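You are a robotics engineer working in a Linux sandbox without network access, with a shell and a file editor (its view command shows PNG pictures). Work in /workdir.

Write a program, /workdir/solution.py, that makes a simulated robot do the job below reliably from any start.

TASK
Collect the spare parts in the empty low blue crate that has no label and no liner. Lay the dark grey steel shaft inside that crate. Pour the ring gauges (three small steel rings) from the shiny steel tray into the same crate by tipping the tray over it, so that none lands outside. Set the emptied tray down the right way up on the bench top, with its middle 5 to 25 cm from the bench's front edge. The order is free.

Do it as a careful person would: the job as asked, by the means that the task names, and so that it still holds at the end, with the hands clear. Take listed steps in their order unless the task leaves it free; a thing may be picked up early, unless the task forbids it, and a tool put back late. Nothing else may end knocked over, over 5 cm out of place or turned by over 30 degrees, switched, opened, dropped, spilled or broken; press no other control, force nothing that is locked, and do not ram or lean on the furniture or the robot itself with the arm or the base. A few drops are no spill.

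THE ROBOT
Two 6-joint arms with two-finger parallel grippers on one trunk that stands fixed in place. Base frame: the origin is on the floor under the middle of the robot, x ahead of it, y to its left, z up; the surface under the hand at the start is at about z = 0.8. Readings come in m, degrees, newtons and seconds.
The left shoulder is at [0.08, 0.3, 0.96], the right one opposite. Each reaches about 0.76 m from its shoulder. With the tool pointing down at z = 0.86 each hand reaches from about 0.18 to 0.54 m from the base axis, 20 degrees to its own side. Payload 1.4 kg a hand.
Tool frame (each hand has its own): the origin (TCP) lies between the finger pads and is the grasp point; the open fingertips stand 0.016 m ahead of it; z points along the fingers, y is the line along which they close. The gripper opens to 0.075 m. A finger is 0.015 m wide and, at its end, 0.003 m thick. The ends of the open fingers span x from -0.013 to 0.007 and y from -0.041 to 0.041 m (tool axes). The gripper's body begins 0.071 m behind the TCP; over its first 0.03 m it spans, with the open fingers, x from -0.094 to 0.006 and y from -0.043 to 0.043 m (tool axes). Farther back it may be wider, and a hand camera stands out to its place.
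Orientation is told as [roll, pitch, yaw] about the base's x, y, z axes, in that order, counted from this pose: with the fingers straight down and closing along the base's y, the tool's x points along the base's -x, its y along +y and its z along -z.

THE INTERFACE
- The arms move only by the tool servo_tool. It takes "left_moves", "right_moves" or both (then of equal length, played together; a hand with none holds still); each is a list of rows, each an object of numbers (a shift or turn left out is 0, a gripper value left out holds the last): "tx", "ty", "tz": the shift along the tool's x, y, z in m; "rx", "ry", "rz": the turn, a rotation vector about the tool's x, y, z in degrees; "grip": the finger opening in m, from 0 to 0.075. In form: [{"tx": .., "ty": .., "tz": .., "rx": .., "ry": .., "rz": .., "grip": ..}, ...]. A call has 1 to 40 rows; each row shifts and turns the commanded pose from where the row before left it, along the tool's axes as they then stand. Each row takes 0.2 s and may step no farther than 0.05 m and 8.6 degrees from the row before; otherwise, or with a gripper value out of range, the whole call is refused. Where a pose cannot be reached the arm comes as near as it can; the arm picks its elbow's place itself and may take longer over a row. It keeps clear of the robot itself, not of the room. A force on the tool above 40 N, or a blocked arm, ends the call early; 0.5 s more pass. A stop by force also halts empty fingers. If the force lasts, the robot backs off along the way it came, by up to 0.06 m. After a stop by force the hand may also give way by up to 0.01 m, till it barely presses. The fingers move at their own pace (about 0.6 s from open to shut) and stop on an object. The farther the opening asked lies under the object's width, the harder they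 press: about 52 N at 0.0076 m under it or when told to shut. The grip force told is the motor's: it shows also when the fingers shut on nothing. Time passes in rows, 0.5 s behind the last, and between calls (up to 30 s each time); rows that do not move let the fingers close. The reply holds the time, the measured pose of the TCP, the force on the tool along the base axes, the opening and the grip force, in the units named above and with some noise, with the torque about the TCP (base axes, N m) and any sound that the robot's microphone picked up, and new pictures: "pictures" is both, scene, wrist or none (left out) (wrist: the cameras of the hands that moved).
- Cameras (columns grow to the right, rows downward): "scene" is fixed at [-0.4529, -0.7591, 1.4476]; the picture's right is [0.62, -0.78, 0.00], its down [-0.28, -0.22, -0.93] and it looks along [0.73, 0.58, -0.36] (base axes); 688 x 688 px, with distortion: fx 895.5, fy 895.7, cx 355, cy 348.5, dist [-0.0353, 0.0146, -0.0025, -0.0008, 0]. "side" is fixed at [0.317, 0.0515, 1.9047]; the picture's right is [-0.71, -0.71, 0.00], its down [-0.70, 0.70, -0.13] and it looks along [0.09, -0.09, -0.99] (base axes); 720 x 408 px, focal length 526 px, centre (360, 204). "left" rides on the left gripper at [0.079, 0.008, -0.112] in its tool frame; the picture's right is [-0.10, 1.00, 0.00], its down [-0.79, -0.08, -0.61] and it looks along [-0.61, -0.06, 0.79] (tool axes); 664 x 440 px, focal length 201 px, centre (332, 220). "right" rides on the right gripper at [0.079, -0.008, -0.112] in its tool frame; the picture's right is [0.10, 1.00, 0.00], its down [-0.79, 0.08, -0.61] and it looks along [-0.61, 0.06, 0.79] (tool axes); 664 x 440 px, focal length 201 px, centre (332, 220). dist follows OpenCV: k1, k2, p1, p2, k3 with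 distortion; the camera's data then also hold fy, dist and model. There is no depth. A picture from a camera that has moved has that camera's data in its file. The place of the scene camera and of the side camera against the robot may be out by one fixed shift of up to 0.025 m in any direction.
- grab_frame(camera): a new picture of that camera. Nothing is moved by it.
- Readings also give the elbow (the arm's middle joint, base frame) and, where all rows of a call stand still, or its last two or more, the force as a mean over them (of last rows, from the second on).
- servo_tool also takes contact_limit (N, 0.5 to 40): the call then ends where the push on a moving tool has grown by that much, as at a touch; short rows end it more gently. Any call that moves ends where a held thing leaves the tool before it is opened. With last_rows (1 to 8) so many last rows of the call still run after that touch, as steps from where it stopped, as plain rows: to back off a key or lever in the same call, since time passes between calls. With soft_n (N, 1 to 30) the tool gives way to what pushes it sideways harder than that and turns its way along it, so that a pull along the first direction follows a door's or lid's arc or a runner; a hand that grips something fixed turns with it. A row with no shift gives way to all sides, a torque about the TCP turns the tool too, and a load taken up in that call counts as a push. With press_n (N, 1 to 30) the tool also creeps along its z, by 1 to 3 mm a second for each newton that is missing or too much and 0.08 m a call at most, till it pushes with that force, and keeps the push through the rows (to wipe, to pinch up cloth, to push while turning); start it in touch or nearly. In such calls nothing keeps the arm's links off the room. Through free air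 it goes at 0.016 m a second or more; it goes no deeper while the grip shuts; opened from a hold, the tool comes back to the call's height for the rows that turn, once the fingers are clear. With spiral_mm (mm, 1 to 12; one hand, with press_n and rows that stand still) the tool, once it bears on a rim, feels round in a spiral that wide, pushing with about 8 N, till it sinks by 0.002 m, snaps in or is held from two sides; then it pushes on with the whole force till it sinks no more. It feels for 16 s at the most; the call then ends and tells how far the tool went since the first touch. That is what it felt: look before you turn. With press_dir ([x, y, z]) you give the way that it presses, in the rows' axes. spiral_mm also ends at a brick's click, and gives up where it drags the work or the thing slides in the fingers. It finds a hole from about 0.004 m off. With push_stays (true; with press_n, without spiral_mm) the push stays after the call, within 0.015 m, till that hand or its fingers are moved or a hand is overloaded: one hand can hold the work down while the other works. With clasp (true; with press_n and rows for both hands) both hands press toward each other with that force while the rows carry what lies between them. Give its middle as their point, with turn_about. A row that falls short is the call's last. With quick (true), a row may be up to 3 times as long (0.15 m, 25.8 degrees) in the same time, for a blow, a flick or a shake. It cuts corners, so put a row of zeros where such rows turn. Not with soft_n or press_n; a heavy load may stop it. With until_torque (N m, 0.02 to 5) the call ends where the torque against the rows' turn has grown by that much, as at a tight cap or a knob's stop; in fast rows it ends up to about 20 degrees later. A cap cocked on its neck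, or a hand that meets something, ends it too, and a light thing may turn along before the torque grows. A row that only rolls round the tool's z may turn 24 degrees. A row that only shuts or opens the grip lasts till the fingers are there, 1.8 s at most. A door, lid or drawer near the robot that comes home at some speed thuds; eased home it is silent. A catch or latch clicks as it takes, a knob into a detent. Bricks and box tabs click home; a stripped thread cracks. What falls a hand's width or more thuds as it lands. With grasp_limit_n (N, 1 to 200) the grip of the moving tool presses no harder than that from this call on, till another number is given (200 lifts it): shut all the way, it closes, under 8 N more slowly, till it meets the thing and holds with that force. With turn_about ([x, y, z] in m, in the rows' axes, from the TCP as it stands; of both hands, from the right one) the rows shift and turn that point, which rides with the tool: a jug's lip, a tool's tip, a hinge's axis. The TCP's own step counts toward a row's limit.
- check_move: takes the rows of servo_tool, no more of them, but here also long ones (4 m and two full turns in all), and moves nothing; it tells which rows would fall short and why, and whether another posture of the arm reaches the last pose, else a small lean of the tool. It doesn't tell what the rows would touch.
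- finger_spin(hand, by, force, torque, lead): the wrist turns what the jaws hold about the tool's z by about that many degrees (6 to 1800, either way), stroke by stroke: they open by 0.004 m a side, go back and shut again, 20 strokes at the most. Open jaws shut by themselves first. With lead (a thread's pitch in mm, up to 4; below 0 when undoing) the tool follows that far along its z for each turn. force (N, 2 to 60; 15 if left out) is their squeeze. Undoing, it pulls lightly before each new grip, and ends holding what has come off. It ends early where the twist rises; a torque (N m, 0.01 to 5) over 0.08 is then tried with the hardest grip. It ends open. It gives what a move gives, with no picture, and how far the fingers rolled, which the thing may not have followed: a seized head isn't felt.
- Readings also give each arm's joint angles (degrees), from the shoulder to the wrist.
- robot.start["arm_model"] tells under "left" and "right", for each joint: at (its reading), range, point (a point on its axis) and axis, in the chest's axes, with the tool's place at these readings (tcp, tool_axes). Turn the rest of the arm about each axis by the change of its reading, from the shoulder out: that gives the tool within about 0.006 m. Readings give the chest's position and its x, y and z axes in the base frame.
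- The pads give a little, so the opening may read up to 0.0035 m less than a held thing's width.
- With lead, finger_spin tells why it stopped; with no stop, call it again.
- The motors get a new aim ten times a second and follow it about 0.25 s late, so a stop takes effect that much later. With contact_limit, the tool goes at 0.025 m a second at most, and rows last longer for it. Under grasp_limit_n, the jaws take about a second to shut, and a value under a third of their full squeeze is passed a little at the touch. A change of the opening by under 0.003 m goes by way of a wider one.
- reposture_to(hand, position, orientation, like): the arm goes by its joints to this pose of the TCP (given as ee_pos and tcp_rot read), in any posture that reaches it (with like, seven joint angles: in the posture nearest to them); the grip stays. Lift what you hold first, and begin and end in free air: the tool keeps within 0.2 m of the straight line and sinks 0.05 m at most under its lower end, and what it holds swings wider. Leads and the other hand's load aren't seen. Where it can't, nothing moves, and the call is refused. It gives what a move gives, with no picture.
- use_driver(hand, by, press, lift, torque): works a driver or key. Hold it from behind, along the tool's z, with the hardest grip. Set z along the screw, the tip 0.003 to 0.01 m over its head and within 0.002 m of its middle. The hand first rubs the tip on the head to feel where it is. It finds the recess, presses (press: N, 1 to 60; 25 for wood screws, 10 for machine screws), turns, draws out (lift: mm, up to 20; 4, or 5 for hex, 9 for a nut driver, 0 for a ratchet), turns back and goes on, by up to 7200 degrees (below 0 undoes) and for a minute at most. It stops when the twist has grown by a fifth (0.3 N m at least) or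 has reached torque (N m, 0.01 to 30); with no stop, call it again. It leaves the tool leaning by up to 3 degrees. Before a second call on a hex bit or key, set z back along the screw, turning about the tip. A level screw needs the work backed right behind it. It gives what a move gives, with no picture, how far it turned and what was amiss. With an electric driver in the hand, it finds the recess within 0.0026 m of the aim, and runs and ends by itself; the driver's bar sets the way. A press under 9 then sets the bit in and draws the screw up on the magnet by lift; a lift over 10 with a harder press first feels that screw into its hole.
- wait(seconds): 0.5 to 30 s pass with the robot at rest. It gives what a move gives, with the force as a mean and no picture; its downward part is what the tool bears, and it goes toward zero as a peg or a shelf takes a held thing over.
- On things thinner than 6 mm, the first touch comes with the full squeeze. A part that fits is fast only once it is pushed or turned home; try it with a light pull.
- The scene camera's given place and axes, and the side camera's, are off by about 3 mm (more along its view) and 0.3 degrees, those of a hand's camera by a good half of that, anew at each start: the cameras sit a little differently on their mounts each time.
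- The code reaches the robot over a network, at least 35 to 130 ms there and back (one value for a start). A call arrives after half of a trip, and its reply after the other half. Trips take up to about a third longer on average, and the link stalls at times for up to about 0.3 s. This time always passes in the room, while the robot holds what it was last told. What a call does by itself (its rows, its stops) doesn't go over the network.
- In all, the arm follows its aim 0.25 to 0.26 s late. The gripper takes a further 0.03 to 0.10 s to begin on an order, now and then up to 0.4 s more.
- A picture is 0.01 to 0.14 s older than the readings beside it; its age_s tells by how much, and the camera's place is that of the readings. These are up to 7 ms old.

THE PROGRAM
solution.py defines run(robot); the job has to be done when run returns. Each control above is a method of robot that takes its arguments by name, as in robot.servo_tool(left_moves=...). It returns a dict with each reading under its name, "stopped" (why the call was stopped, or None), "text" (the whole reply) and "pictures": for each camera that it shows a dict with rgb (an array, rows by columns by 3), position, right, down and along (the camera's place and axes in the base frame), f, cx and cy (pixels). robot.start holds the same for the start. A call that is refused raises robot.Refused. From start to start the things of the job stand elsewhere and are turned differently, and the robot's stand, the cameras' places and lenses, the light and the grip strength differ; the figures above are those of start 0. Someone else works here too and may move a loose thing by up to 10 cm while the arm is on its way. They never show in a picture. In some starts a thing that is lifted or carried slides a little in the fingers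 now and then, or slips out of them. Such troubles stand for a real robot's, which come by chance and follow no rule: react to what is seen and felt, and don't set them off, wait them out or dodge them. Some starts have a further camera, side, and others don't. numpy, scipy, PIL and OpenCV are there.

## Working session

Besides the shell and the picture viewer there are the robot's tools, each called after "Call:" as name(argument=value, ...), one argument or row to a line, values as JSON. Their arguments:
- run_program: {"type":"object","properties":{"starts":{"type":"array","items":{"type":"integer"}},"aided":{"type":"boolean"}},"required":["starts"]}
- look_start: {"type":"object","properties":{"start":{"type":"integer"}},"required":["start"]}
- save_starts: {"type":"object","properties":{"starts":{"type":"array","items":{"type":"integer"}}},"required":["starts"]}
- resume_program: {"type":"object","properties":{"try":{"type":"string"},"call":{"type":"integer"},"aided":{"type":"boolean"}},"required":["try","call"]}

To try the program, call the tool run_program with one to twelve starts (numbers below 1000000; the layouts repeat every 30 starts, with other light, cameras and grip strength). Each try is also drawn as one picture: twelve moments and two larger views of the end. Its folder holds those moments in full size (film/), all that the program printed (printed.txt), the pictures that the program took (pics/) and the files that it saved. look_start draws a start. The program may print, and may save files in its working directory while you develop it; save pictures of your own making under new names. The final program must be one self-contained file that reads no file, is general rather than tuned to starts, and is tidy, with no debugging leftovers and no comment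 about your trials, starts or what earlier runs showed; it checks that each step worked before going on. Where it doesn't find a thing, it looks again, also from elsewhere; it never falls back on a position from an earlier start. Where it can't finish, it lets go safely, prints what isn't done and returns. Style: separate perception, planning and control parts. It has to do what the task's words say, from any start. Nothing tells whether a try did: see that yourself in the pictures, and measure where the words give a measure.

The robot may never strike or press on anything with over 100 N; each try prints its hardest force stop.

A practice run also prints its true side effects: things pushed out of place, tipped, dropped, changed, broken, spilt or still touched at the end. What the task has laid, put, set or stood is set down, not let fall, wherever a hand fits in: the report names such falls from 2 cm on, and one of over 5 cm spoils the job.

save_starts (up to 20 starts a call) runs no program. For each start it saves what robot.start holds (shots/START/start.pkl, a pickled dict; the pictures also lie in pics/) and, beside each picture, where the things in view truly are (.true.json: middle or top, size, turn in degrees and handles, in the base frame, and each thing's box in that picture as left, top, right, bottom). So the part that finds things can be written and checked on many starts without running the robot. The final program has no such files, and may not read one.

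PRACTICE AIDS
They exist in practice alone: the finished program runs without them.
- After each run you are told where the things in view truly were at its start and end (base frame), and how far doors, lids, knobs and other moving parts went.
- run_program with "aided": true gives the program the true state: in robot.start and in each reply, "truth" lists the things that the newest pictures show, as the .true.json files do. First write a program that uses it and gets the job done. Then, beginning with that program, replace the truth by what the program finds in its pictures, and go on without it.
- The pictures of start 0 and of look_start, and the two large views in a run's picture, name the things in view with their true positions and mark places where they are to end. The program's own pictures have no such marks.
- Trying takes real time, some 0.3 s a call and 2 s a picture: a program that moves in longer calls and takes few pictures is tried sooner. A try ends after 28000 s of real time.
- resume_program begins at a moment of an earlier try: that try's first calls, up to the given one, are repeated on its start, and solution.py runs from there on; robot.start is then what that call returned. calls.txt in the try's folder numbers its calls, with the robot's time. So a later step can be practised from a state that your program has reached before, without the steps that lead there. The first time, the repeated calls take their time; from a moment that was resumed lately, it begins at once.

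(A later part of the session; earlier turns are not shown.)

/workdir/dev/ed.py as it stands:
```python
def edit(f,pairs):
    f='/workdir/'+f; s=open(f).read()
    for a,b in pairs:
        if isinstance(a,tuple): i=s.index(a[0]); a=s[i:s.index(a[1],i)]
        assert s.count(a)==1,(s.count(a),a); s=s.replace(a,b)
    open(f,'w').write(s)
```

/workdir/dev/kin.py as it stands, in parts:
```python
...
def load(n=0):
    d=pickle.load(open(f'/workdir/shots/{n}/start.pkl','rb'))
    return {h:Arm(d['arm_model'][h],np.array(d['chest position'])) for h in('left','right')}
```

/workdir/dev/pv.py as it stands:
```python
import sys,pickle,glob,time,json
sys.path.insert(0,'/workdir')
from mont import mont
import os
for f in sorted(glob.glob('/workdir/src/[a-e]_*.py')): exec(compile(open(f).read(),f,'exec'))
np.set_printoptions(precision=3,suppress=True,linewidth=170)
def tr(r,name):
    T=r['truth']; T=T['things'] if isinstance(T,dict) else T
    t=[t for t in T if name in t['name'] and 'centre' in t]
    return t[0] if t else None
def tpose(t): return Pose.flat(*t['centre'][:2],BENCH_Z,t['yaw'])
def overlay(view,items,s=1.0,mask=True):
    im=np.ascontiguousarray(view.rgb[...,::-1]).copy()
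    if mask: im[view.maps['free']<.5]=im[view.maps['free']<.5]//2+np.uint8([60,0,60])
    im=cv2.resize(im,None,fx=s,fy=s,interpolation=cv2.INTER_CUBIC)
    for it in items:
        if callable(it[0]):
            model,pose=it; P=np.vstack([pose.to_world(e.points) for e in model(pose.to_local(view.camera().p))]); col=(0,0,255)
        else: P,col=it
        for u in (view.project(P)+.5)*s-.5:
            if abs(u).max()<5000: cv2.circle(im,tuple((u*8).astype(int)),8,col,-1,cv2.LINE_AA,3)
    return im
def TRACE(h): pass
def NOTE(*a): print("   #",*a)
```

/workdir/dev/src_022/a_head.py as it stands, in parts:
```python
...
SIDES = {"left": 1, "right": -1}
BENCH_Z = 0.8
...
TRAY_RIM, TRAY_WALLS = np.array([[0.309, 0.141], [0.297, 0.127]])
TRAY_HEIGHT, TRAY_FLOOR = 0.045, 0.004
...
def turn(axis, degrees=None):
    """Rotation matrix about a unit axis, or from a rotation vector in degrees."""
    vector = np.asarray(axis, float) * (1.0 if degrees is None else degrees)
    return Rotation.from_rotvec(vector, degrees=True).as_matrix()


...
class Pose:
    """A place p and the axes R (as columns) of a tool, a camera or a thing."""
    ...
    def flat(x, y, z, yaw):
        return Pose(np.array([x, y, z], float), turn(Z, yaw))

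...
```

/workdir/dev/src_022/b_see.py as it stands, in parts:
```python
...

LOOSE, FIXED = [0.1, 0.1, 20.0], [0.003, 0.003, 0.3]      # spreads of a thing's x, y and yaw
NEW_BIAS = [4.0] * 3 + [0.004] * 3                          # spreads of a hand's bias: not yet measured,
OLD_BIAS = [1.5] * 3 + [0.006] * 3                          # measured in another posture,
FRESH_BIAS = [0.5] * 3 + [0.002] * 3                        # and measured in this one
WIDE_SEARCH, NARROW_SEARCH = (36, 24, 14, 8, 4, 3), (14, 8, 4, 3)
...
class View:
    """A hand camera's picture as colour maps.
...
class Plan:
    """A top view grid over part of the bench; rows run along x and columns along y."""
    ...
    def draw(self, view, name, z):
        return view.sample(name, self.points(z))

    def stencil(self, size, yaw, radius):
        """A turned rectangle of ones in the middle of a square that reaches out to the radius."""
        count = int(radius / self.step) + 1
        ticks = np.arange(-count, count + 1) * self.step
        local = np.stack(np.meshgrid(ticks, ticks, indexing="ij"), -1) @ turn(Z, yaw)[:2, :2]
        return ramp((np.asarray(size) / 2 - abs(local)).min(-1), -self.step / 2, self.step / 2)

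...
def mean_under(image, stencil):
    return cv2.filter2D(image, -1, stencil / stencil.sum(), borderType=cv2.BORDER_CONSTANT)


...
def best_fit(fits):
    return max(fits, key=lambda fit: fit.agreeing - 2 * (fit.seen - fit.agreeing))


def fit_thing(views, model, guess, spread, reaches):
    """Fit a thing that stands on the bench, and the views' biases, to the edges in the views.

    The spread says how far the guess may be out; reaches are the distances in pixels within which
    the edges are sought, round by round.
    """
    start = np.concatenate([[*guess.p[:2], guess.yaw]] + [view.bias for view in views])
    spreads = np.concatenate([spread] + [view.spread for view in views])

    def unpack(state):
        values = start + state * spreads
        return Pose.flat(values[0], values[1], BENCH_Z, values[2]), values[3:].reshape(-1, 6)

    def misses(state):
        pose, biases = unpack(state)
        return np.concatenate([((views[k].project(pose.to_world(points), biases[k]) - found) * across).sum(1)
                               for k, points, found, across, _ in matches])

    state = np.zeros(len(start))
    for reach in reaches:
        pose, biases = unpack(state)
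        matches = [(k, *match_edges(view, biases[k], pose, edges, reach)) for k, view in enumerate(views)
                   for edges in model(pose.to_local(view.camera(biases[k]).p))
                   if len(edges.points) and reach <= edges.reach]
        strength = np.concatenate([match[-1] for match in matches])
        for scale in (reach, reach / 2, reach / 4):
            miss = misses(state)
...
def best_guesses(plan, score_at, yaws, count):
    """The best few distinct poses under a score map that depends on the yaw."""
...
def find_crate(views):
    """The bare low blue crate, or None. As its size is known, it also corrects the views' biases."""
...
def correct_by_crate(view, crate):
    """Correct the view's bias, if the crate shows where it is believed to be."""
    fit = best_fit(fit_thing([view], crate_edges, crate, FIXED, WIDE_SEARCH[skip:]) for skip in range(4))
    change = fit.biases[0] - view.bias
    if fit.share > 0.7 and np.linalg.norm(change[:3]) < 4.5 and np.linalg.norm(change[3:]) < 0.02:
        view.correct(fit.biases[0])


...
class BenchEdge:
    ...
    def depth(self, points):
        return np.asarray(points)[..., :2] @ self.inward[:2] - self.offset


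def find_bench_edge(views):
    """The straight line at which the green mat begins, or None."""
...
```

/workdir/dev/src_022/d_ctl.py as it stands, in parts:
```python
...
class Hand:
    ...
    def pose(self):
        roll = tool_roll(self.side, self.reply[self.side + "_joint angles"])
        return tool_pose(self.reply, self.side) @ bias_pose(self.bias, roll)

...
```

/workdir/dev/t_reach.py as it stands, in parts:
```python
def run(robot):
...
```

View /tmp/a.png

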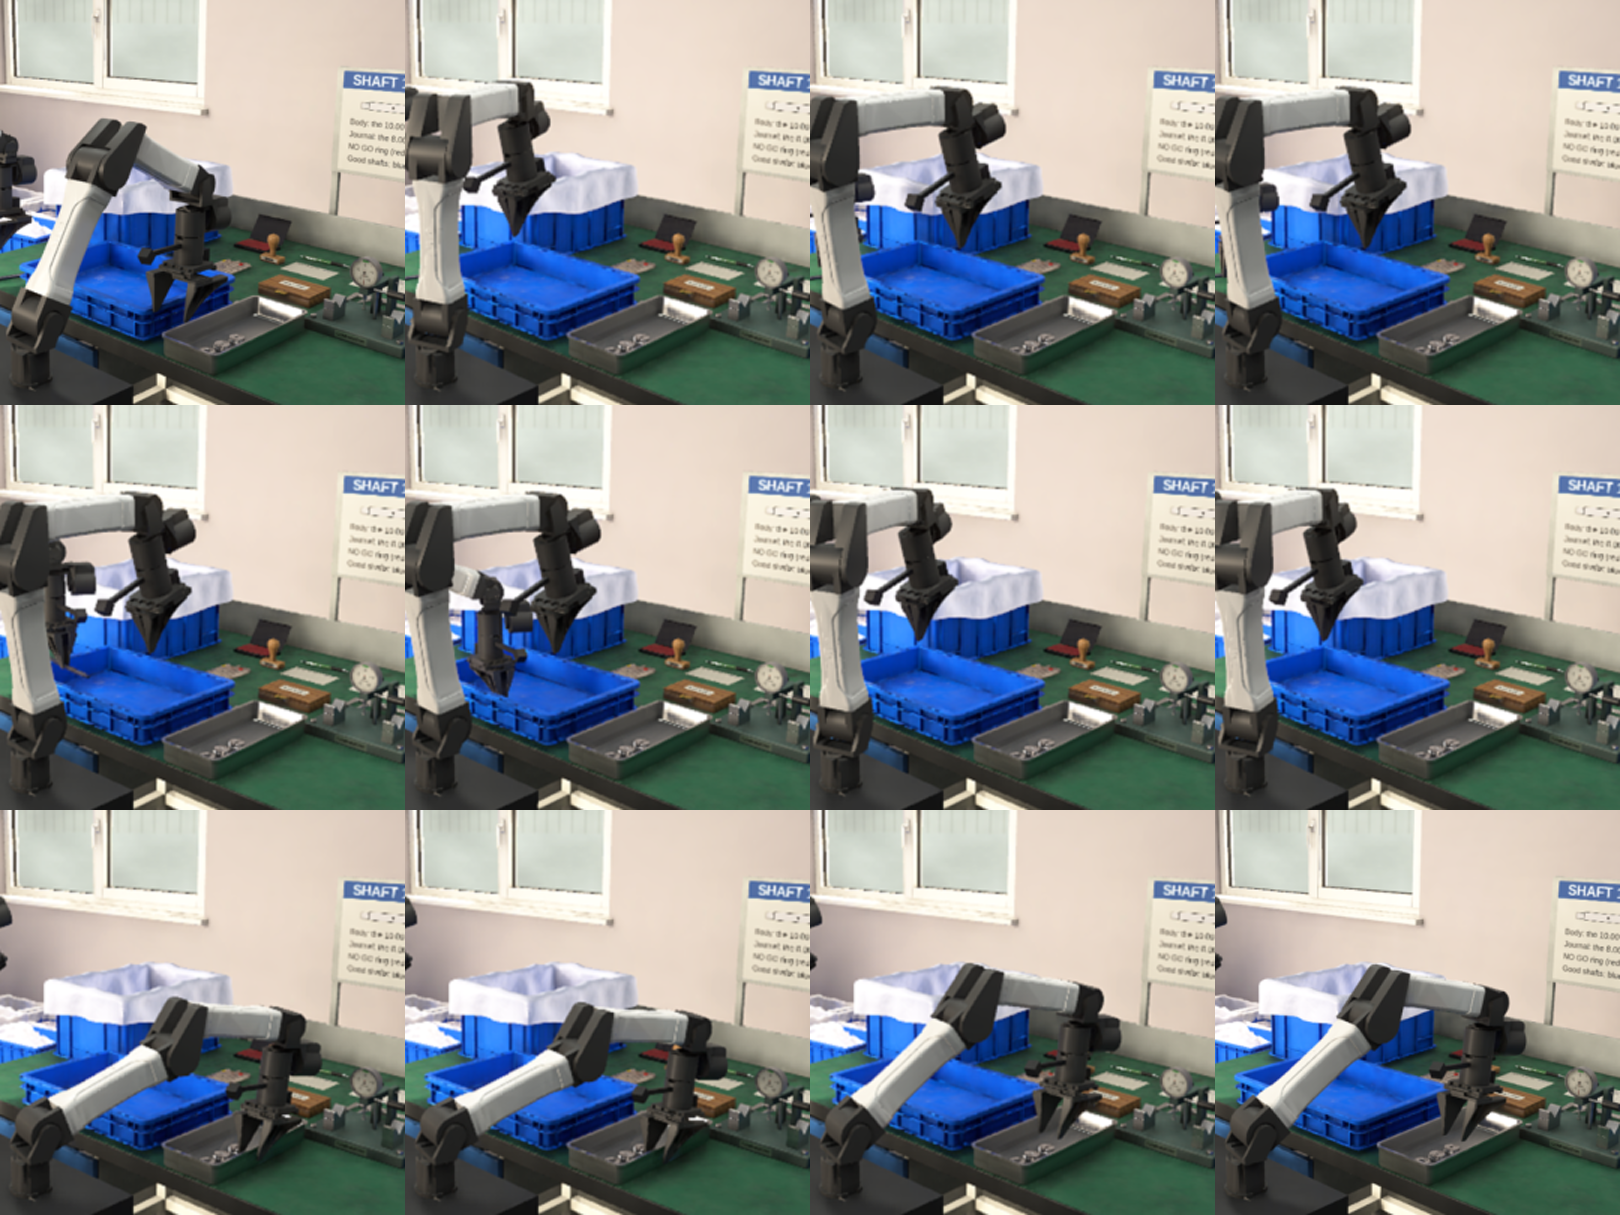

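```bash
cd /workdir/dev; cat > e6.py <<'E'
from ed import edit
edit('src/b_see.py',[
('''LOOSE, FIXED = [0.1, 0.1, 20.0], [0.003, 0.003, 0.3]      # spreads of a thing's x, y and yaw
''','''LOOSE, FIXED = [0.1, 0.1, 20, 0, 0], [0.003, 0.003, 0.3, 0, 0]   # spreads of a thing's x, y, yaw, pitch and roll,
PROPPED = [0.1, 0.1, 20, 6, 6]                              # and of those of a tray that may rest on something
'''),
('''def fit_thing(views, model, guess, spread, reaches):''',
'''def on_bench(x, y, yaw, pitch, roll):
    """The pose of a thing on the bench. Only the tray is ever tilted: its lowest corner then bears."""
    rise = abs(np.sin(np.radians([pitch, roll]))) @ TRAY_WALLS / 2
    axes = Rotation.from_euler("ZYX", [yaw, pitch, roll], degrees=True).as_matrix()
    return Pose(np.array([x, y, BENCH_Z + rise]), axes)


def fit_thing(views, model, guess, spread, reaches):'''),
('''    start = np.concatenate([[*guess.p[:2], guess.yaw]] + [view.bias for view in views])
    spreads = np.concatenate([spread] + [view.spread for view in views])

    def unpack(state):
        values = start + state * spreads
        return Pose.flat(values[0], values[1], BENCH_Z, values[2]), values[3:].reshape(-1, 6)
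''','''    angles = Rotation.from_matrix(guess.R).as_euler("ZYX", degrees=True)
    start = np.concatenate([guess.p[:2], angles] + [view.bias for view in views])
    spreads = np.concatenate([spread] + [view.spread for view in views])
    freedoms = np.diag(spreads)[spreads > 0]

    def unpack(state):
        values = start + state @ freedoms
        return on_bench(*values[:5]), values[5:].reshape(-1, 6)
'''),
('state = np.zeros(len(start))','state = np.zeros(len(freedoms))'),
])
E
PYTHONPATH=.:$PYTHONPATH python3 e6.py; cat > s42.py <<'E'
from pv import *
from multiprocessing import Pool
cv2.setNumThreads(1)
def cands(view,edge,expected=None):
    middle = 0.25 * SIDES[view.side]
    plan = Plan((0.1, middle - 0.6), (0.85, middle + 0.6), 0.006)
    z = BENCH_Z + TRAY_HEIGHT
    free = plan.draw(view, "free", z)
    bright = (plan.draw(view, "white", z) - 0.45) * free
    steel = (1 - 2 * np.maximum(plan.draw(view, "green", z), plan.draw(view, "blue", z))) * free
    def score_at(yaw):
        inside, rim, around = (plan.stencil(TRAY_RIM + grow, yaw, 0.2) for grow in (-0.022, 0.002, 0.04))
        return (2 * mean_under(bright, rim - inside) + 0.5 * mean_under(steel, inside)
                - mean_under(np.maximum(bright, 0), around - rim) - 0.3 * mean_under(steel, around - rim)
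                - (edge.depth(plan.xy) < 0))
    known = [] if expected is None else [expected]
    slides = [Pose.flat(slide, 0, 0, 0) for slide in np.linspace(-0.1, 0.1, 15)]
    for guess in best_guesses(plan, score_at, range(-90, 90, 4), 1):
        level = best_fit(fit_thing([view], tray_edges, start @ slide, LOOSE, NARROW_SEARCH) for start in (guess, *known) for slide in slides)
        prop = best_fit(fit_thing([view], tray_edges, level.pose @ Pose(slide*X, turn([roll,pitch,0])), PROPPED, NARROW_SEARCH)
             for slide in (-0.03,0,0.03) for pitch,roll in ((5,0),(-5,0),(0,12),(0,-12)))
        return level,prop
def S(f):
    e=Rotation.from_matrix(f.pose.R).as_euler('ZYX',degrees=True)
    return f"{f.pose.p.round(3)} {e.round(1)} {f.agreeing}/{f.seen}={f.share:.2f}"
def one(run):
    L=pickle.load(open(run+'/log.pkl','rb')); out=[]; sc=None; prev=None
    for i,it in enumerate(L):
        n,b,r,st=it[:4]
        if n!='right': continue
        if st=='survey' and L[i-1][0]=='left':
            V=[View(x[2],x[0],np.zeros(6),NEW_BIAS) for x in (L[i-1],it)]
            c=find_crate(V)
            if c is None: out.append(f"{run[14:]} {i} NOCRATE"); continue
            edge=find_bench_edge(V); sc=(c,edge); l,p=cands(V[1],edge); prev=p.pose if p.share>l.share+.08 else l.pose; bias=V[1].bias
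            out.append(f"{run[14:]} {i} survey crate {c.p[:2].round(3)} {c.yaw:.1f} | L {S(l)} | P {S(p)} d={p.share-l.share:.2f}")
        elif st=='take_tray' and sc:
            v=View(r,n,bias,OLD_BIAS); correct_by_crate(v,sc[0]); l,p=cands(v,sc[1],Pose.flat(*prev.p[:2],.8,prev.yaw))
            out.append(f"{run[14:]} {i} close {'F' if v.spread is FRESH_BIAS else 'o'} | L {S(l)} | P {S(p)} d={p.share-l.share:.2f}")
    return out
if __name__=='__main__':
    runs=[d for a in sys.argv[1:] for d in sorted(glob.glob('/workdir/runs/'+a)) if os.path.exists(d+'/log.pkl')]
    for o in Pool(os.cpu_count()).imap(one,runs): print('\n'.join(o),flush=True)
E
nproc; export OMP_NUM_THREADS=1 OPENBLAS_NUM_THREADS=1; time PYTHONPATH=.:$PYTHONPATH python3 s42.py 023_start170 023_start180 019_start166
```

```text
2
023_start170 1 survey crate [ 0.521 -0.05 ] -0.5 | L [ 0.513 -0.368  0.8  ] [-0.2  0.   0. ] 108/108=1.00 | P [ 0.511 -0.37   0.803] [-0.5  0.5 -1.7] 108/108=1.00 d=0.00
023_start170 5 survey crate [ 0.521 -0.05 ] -0.6 | L [ 0.512 -0.369  0.8  ] [-0.4  0.   0. ] 108/108=1.00 | P [ 0.509 -0.37   0.804] [-0.8  0.7 -1.7] 108/108=1.00 d=0.00
023_start170 6 close F | L [ 0.512 -0.374  0.8  ] [-1.2  0.   0. ] 59/64=0.92 | P [ 0.512 -0.375  0.804] [ 0.3  1.1 -0.7] 58/63=0.92 d=-0.00
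023_start170 8 survey crate [ 0.52 -0.05] -0.6 | L [ 0.522 -0.37   0.8  ] [-1.2  0.   0. ] 108/108=1.00 | P [ 0.519 -0.37   0.804] [-1.5  0.8 -1.6] 108/108=1.00 d=0.00
023_start170 9 close F | L [ 0.523 -0.375  0.8  ] [-1.2  0.   0. ] 62/67=0.93 | P [ 0.522 -0.375  0.804] [-0.6  1.2 -0.5] 63/67=0.94 d=0.01
023_start170 14 survey crate [ 0.521 -0.05 ] -0.4 | L [ 0.518 -0.371  0.8  ] [-1.6  0.   0. ] 108/108=1.00 | P [ 0.516 -0.372  0.804] [-2.   0.7 -1.9] 108/108=1.00 d=0.00
023_start170 15 close F | L [ 0.519 -0.376  0.8  ] [-2.2  0.   0. ] 63/66=0.95 | P [ 0.518 -0.377  0.803] [-1.   1.2 -0.4] 63/65=0.97 d=0.01
023_start170 17 survey crate [ 0.521 -0.05 ] -0.5 | L [ 0.526 -0.401  0.8  ] [-4.1  0.   0. ] 65/108=0.60 | P [ 0.53  -0.398  0.816] [-3.1 -5.2 -2.5] 108/108=1.00 d=0.40
023_start170 18 close F | L [ 0.526 -0.391  0.8  ] [-1.8  0.   0. ] 61/83=0.73 | P [ 0.529 -0.399  0.814] [-2.6 -4.   3. ] 73/77=0.95 d=0.21
023_start170 20 survey crate [ 0.521 -0.05 ] -0.4 | L [ 0.498 -0.4    0.8  ] [-5.3  0.   0. ] 74/108=0.69 | P [ 0.53  -0.398  0.816] [-3.1 -5.1 -2.4] 108/108=1.00 d=0.31
023_start170 21 close F | L [ 0.526 -0.39   0.8  ] [-1.9  0.   0. ] 59/80=0.74 | P [ 0.529 -0.397  0.817] [-1.1 -2.7 -8.8] 70/73=0.96 d=0.22
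023_start170 23 survey crate [ 0.521 -0.05 ] -0.4 | L [ 0.5 -0.4  0.8] [-5.2  0.   0. ] 72/108=0.67 | P [ 0.53  -0.398  0.816] [-3.  -5.2 -2.5] 108/108=1.00 d=0.33
023_start170 24 close F | L [ 0.526 -0.391  0.8  ] [-1.7  0.   0. ] 60/82=0.73 | P [ 0.529 -0.398  0.816] [-1.5 -3.  -7.2] 71/74=0.96 d=0.23
023_start170 26 survey crate [ 0.521 -0.05 ] -0.3 | L [ 0.528 -0.401  0.8  ] [-3.7  0.   0. ] 61/108=0.56 | P [ 0.531 -0.398  0.817] [-3.  -5.3 -2.7] 108/108=1.00 d=0.44
023_start170 27 close F | L [ 0.526 -0.39   0.8  ] [-2.  0.  0.] 64/82=0.78 | P [ 0.529 -0.399  0.814] [-2.6 -3.9  3.2] 74/76=0.97 d=0.19
023_start170 28 close o | L [ 0.528 -0.394  0.8  ] [-2.9  0.   0. ] 65/69=0.94 | P [ 0.531 -0.395  0.81 ] [-3.3 -3.4 -0.9] 65/67=0.97 d=0.03
023_start170 32 survey crate [ 0.521 -0.05 ] -0.5 | L [ 0.495 -0.499  0.8  ] [-76.   0.   0.] 98/108=0.91 | P [ 0.489 -0.487  0.805] [-76.8  -1.7  -0.5] 108/108=1.00 d=0.09
023_start180 1 survey crate [0.474 0.051] -0.4 | L [ 0.466 -0.268  0.8  ] [-0.3  0.   0. ] 85/85=1.00 | P [ 0.466 -0.268  0.801] [-0.4  0.3  0.3] 85/85=1.00 d=0.00
023_start180 5 survey crate [0.474 0.051] -0.4 | L [ 0.466 -0.268  0.8  ] [-0.4  0.   0. ] 87/87=1.00 | P [ 0.465 -0.268  0.801] [-0.3  0.3  0.3] 87/87=1.00 d=0.00
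023_start180 6 close F | L [ 0.467 -0.269  0.8  ] [-0.3  0.   0. ] 62/66=0.94 | P [ 0.467 -0.269  0.801] [-0.2  0.4 -0.3] 63/66=0.95 d=0.02
023_start180 8 survey crate [0.473 0.051] -0.3 | L [ 0.474 -0.273  0.8  ] [1.3 0.  0. ] 83/86=0.97 | P [ 0.469 -0.272  0.805] [ 1.9 -1.5  0.7] 85/86=0.99 d=0.02
023_start180 9 close F | L [ 0.469 -0.274  0.8  ] [2. 0. 0.] 63/67=0.94 | P [ 0.469 -0.273  0.805] [ 2.1 -1.3  1.4] 64/66=0.97 d=0.03
023_start180 11 survey crate [0.474 0.051] -0.3 | L [ 0.48  -0.321  0.8  ] [-3.5  0.   0. ] 89/105=0.85 | P [ 0.484 -0.317  0.812] [-1.8 -4.7  0.4] 98/98=1.00 d=0.15
023_start180 12 close F | L [ 0.481 -0.309  0.8  ] [-1.3  0.   0. ] 47/59=0.80 | P [ 0.483 -0.318  0.816] [-0.9 -2.4 -8.9] 52/54=0.96 d=0.17
023_start180 14 survey crate [0.474 0.051] -0.3 | L [ 0.48 -0.32  0.8 ] [-3.3  0.   0. ] 90/106=0.85 | P [ 0.484 -0.318  0.812] [-1.8 -4.7  0.2] 100/100=1.00 d=0.15
023_start180 15 close F | L [ 0.38  -0.314  0.8  ] [2.9 0.  0. ] 46/65=0.71 | P [ 0.441 -0.318  0.81 ] [-1.2 -3.8 -0.2] 51/63=0.81 d=0.10
023_start180 17 survey crate [0.474 0.051] -0.2 | L [ 0.453 -0.318  0.8  ] [-2.8  0.   0. ] 88/108=0.81 | P [ 0.484 -0.318  0.812] [-1.7 -4.7  0.2] 103/103=1.00 d=0.19
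023_start180 18 close F | L [ 0.494 -0.308  0.8  ] [2.2 0.  0. ] 50/66=0.76 | P [ 0.498 -0.319  0.814] [-1.4 -4.7  1.2] 54/61=0.89 d=0.13
023_start180 20 survey crate [0.474 0.051] -0.3 | L [ 0.452 -0.318  0.8  ] [-2.9  0.   0. ] 88/108=0.81 | P [ 0.484 -0.319  0.813] [-1.8 -4.3 -1.4] 103/103=1.00 d=0.19
023_start180 21 close F | L [ 0.481 -0.319  0.8  ] [-1.7  0.   0. ] 40/56=0.71 | P [ 0.484 -0.319  0.813] [-1.5 -4.8  0.4] 54/55=0.98 d=0.27
023_start180 23 survey crate [0.474 0.051] -0.3 | L [ 0.48 -0.32  0.8 ] [-3.2  0.   0. ] 89/105=0.85 | P [ 0.484 -0.318  0.812] [-1.9 -4.3 -1.2] 100/100=1.00 d=0.15
023_start180 24 close F | L [ 0.384 -0.314  0.8  ] [2.7 0.  0. ] 50/67=0.75 | P [ 0.445 -0.323  0.824] [ -0.7  -3.4 -14.1] 46/59=0.78 d=0.03
023_start180 26 survey crate [0.474 0.052] -0.3 | L [ 0.48 -0.32  0.8 ] [-3.4  0.   0. ] 92/108=0.85 | P [ 0.484 -0.317  0.812] [-1.7 -4.7  0.4] 104/104=1.00 d=0.15
023_start180 27 close F | L [ 0.378 -0.314  0.8  ] [2.7 0.  0. ] 45/66=0.68 | P [ 0.437 -0.318  0.81 ] [-1.1 -3.8 -0.3] 51/65=0.78 d=0.10
023_start180 29 survey crate [0.474 0.051] -0.3 | L [ 0.453 -0.319  0.8  ] [-3.  0.  0.] 88/108=0.81 | P [ 0.484 -0.318  0.812] [-1.8 -4.6  0.4] 103/103=1.00 d=0.19
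019_start166 1 survey crate [0.469 0.001] 0.3 | L [ 0.469 -0.317  0.8  ] [0.8 0.  0. ] 108/108=1.00 | P [ 0.47  -0.317  0.801] [0.9 0.1 0.7] 108/108=1.00 d=0.00
019_start166 5 survey crate [0.47  0.002] 0.2 | L [ 0.469 -0.317  0.8  ] [0.6 0.  0. ] 106/106=1.00 | P [ 0.465 -0.311  0.808] [0.7 0.5 5.6] 98/105=0.93 d=-0.07
019_start166 6 close F | L [ 0.468 -0.319  0.8  ] [0.3 0.  0. ] 63/68=0.93 | P [ 0.468 -0.32   0.802] [ 0.5  0.5 -0.9] 63/67=0.94 d=0.01
019_start166 9 survey crate [ 0.472 -0.008] 0.3 | L [ 0.545 -0.236  0.8  ] [1.2 0.  0. ] 39/71=0.55 | P [ 0.578 -0.228  0.813] [ 1.1  0.  12. ] 30/62=0.48 d=-0.07
real	1m40.796s
user	3m1.563s
sys	0m0.546s
```

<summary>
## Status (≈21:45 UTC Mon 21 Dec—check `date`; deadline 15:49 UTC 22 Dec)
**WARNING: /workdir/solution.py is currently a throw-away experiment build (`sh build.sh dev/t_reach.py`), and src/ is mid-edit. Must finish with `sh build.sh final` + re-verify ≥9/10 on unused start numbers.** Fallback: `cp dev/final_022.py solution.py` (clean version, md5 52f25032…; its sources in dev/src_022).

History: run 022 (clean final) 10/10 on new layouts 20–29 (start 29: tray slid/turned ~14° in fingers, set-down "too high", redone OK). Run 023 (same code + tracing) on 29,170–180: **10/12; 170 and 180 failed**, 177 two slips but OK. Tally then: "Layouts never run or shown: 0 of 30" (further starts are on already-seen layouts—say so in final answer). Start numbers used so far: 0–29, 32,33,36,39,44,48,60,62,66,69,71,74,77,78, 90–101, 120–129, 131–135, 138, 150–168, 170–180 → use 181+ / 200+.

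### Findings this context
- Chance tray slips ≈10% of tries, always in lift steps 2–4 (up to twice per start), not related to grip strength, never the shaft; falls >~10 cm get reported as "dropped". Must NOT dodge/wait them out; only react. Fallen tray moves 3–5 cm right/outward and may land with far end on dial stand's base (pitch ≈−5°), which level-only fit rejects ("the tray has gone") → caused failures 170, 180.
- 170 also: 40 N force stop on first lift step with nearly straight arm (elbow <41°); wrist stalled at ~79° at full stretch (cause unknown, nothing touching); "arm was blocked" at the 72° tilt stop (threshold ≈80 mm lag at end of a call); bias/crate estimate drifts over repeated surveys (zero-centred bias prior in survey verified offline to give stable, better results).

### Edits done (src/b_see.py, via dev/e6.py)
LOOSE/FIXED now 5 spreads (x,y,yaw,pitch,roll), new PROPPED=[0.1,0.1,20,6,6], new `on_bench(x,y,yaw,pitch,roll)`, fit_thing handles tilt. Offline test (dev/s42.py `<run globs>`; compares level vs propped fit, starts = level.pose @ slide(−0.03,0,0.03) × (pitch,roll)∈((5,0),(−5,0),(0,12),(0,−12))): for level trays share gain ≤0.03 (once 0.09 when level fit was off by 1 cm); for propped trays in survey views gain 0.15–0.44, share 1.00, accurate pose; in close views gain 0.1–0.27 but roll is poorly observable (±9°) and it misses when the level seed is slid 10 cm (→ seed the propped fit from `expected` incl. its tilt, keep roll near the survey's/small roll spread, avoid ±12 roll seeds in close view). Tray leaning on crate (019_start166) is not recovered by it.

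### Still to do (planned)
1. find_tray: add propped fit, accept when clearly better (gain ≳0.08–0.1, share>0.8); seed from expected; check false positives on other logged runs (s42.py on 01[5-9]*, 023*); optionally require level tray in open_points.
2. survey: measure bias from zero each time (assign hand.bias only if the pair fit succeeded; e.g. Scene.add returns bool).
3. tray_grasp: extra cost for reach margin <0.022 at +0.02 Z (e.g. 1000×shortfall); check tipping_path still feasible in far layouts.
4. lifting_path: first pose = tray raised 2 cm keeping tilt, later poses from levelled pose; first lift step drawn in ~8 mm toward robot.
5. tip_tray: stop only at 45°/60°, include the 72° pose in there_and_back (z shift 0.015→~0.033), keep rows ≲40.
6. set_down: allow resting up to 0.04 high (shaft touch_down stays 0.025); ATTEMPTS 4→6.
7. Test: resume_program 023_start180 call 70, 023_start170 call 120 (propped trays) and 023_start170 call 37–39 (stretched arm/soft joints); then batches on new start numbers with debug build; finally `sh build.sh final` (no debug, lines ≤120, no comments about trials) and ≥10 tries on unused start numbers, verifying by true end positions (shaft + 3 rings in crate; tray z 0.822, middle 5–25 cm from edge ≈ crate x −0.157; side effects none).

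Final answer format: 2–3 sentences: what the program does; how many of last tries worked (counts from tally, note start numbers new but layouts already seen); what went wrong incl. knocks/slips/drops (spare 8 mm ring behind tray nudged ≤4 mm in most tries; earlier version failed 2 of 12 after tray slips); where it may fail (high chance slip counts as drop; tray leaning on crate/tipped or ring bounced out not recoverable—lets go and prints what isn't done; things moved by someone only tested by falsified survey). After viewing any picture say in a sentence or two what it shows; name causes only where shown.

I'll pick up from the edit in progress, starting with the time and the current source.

```bash
cd /workdir; ls; ls dev | head -100; wc -l src/*; cat build.sh
```

```text
__pycache__
build.sh
dev
mont.py
pics
runs
shots
solution.py
src
start0
tools_list.py
v
aik.py
bias.pkl
ctx.sh
e1.py
e2.py
e3.py
e4.py
e5.py
e6.py
ed.py
exlib.py
final_022.py
kin.py
match.pkl
pv.py
s1.py
s10.py
s11.py
s12.py
s13.py
s14.py
s15.py
s16.py
s17.py
s18.py
s19.py
s2.py
s20.py
s21.py
s22.py
s23.py
s24.py
s25.py
s26.py
s27.py
s28.py
s29.py
s3.py
s30.py
s31.py
s32.py
s33.py
s34.py
s35.py
s36.py
s37.py
s38.py
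s39.py
s4.py
s40.py
s41.py
s42.py
s5.py
s6.py
s7.py
s8.py
s9.py
scenes.pkl
sim.py
src_022
t2.py
t3.py
t4.py
t5.py
t_drop.py
t_drop2.py
t_moved.py
t_pour.py
t_pour2.py
t_reach.py
t_slip.py
trace.py
vis.py
  147 src/a_head.py
  547 src/b_see.py
  280 src/c_plan.py
  168 src/d_ctl.py
  239 src/e_job.py
 1381 total
cd /workdir; if [ "$1" = final ]; then cat src/[a-e]_*.py > solution.py; else cat src/[a-e]_*.py dev/trace.py $1 > solution.py; fi; python3 -m py_compile solution.py
```

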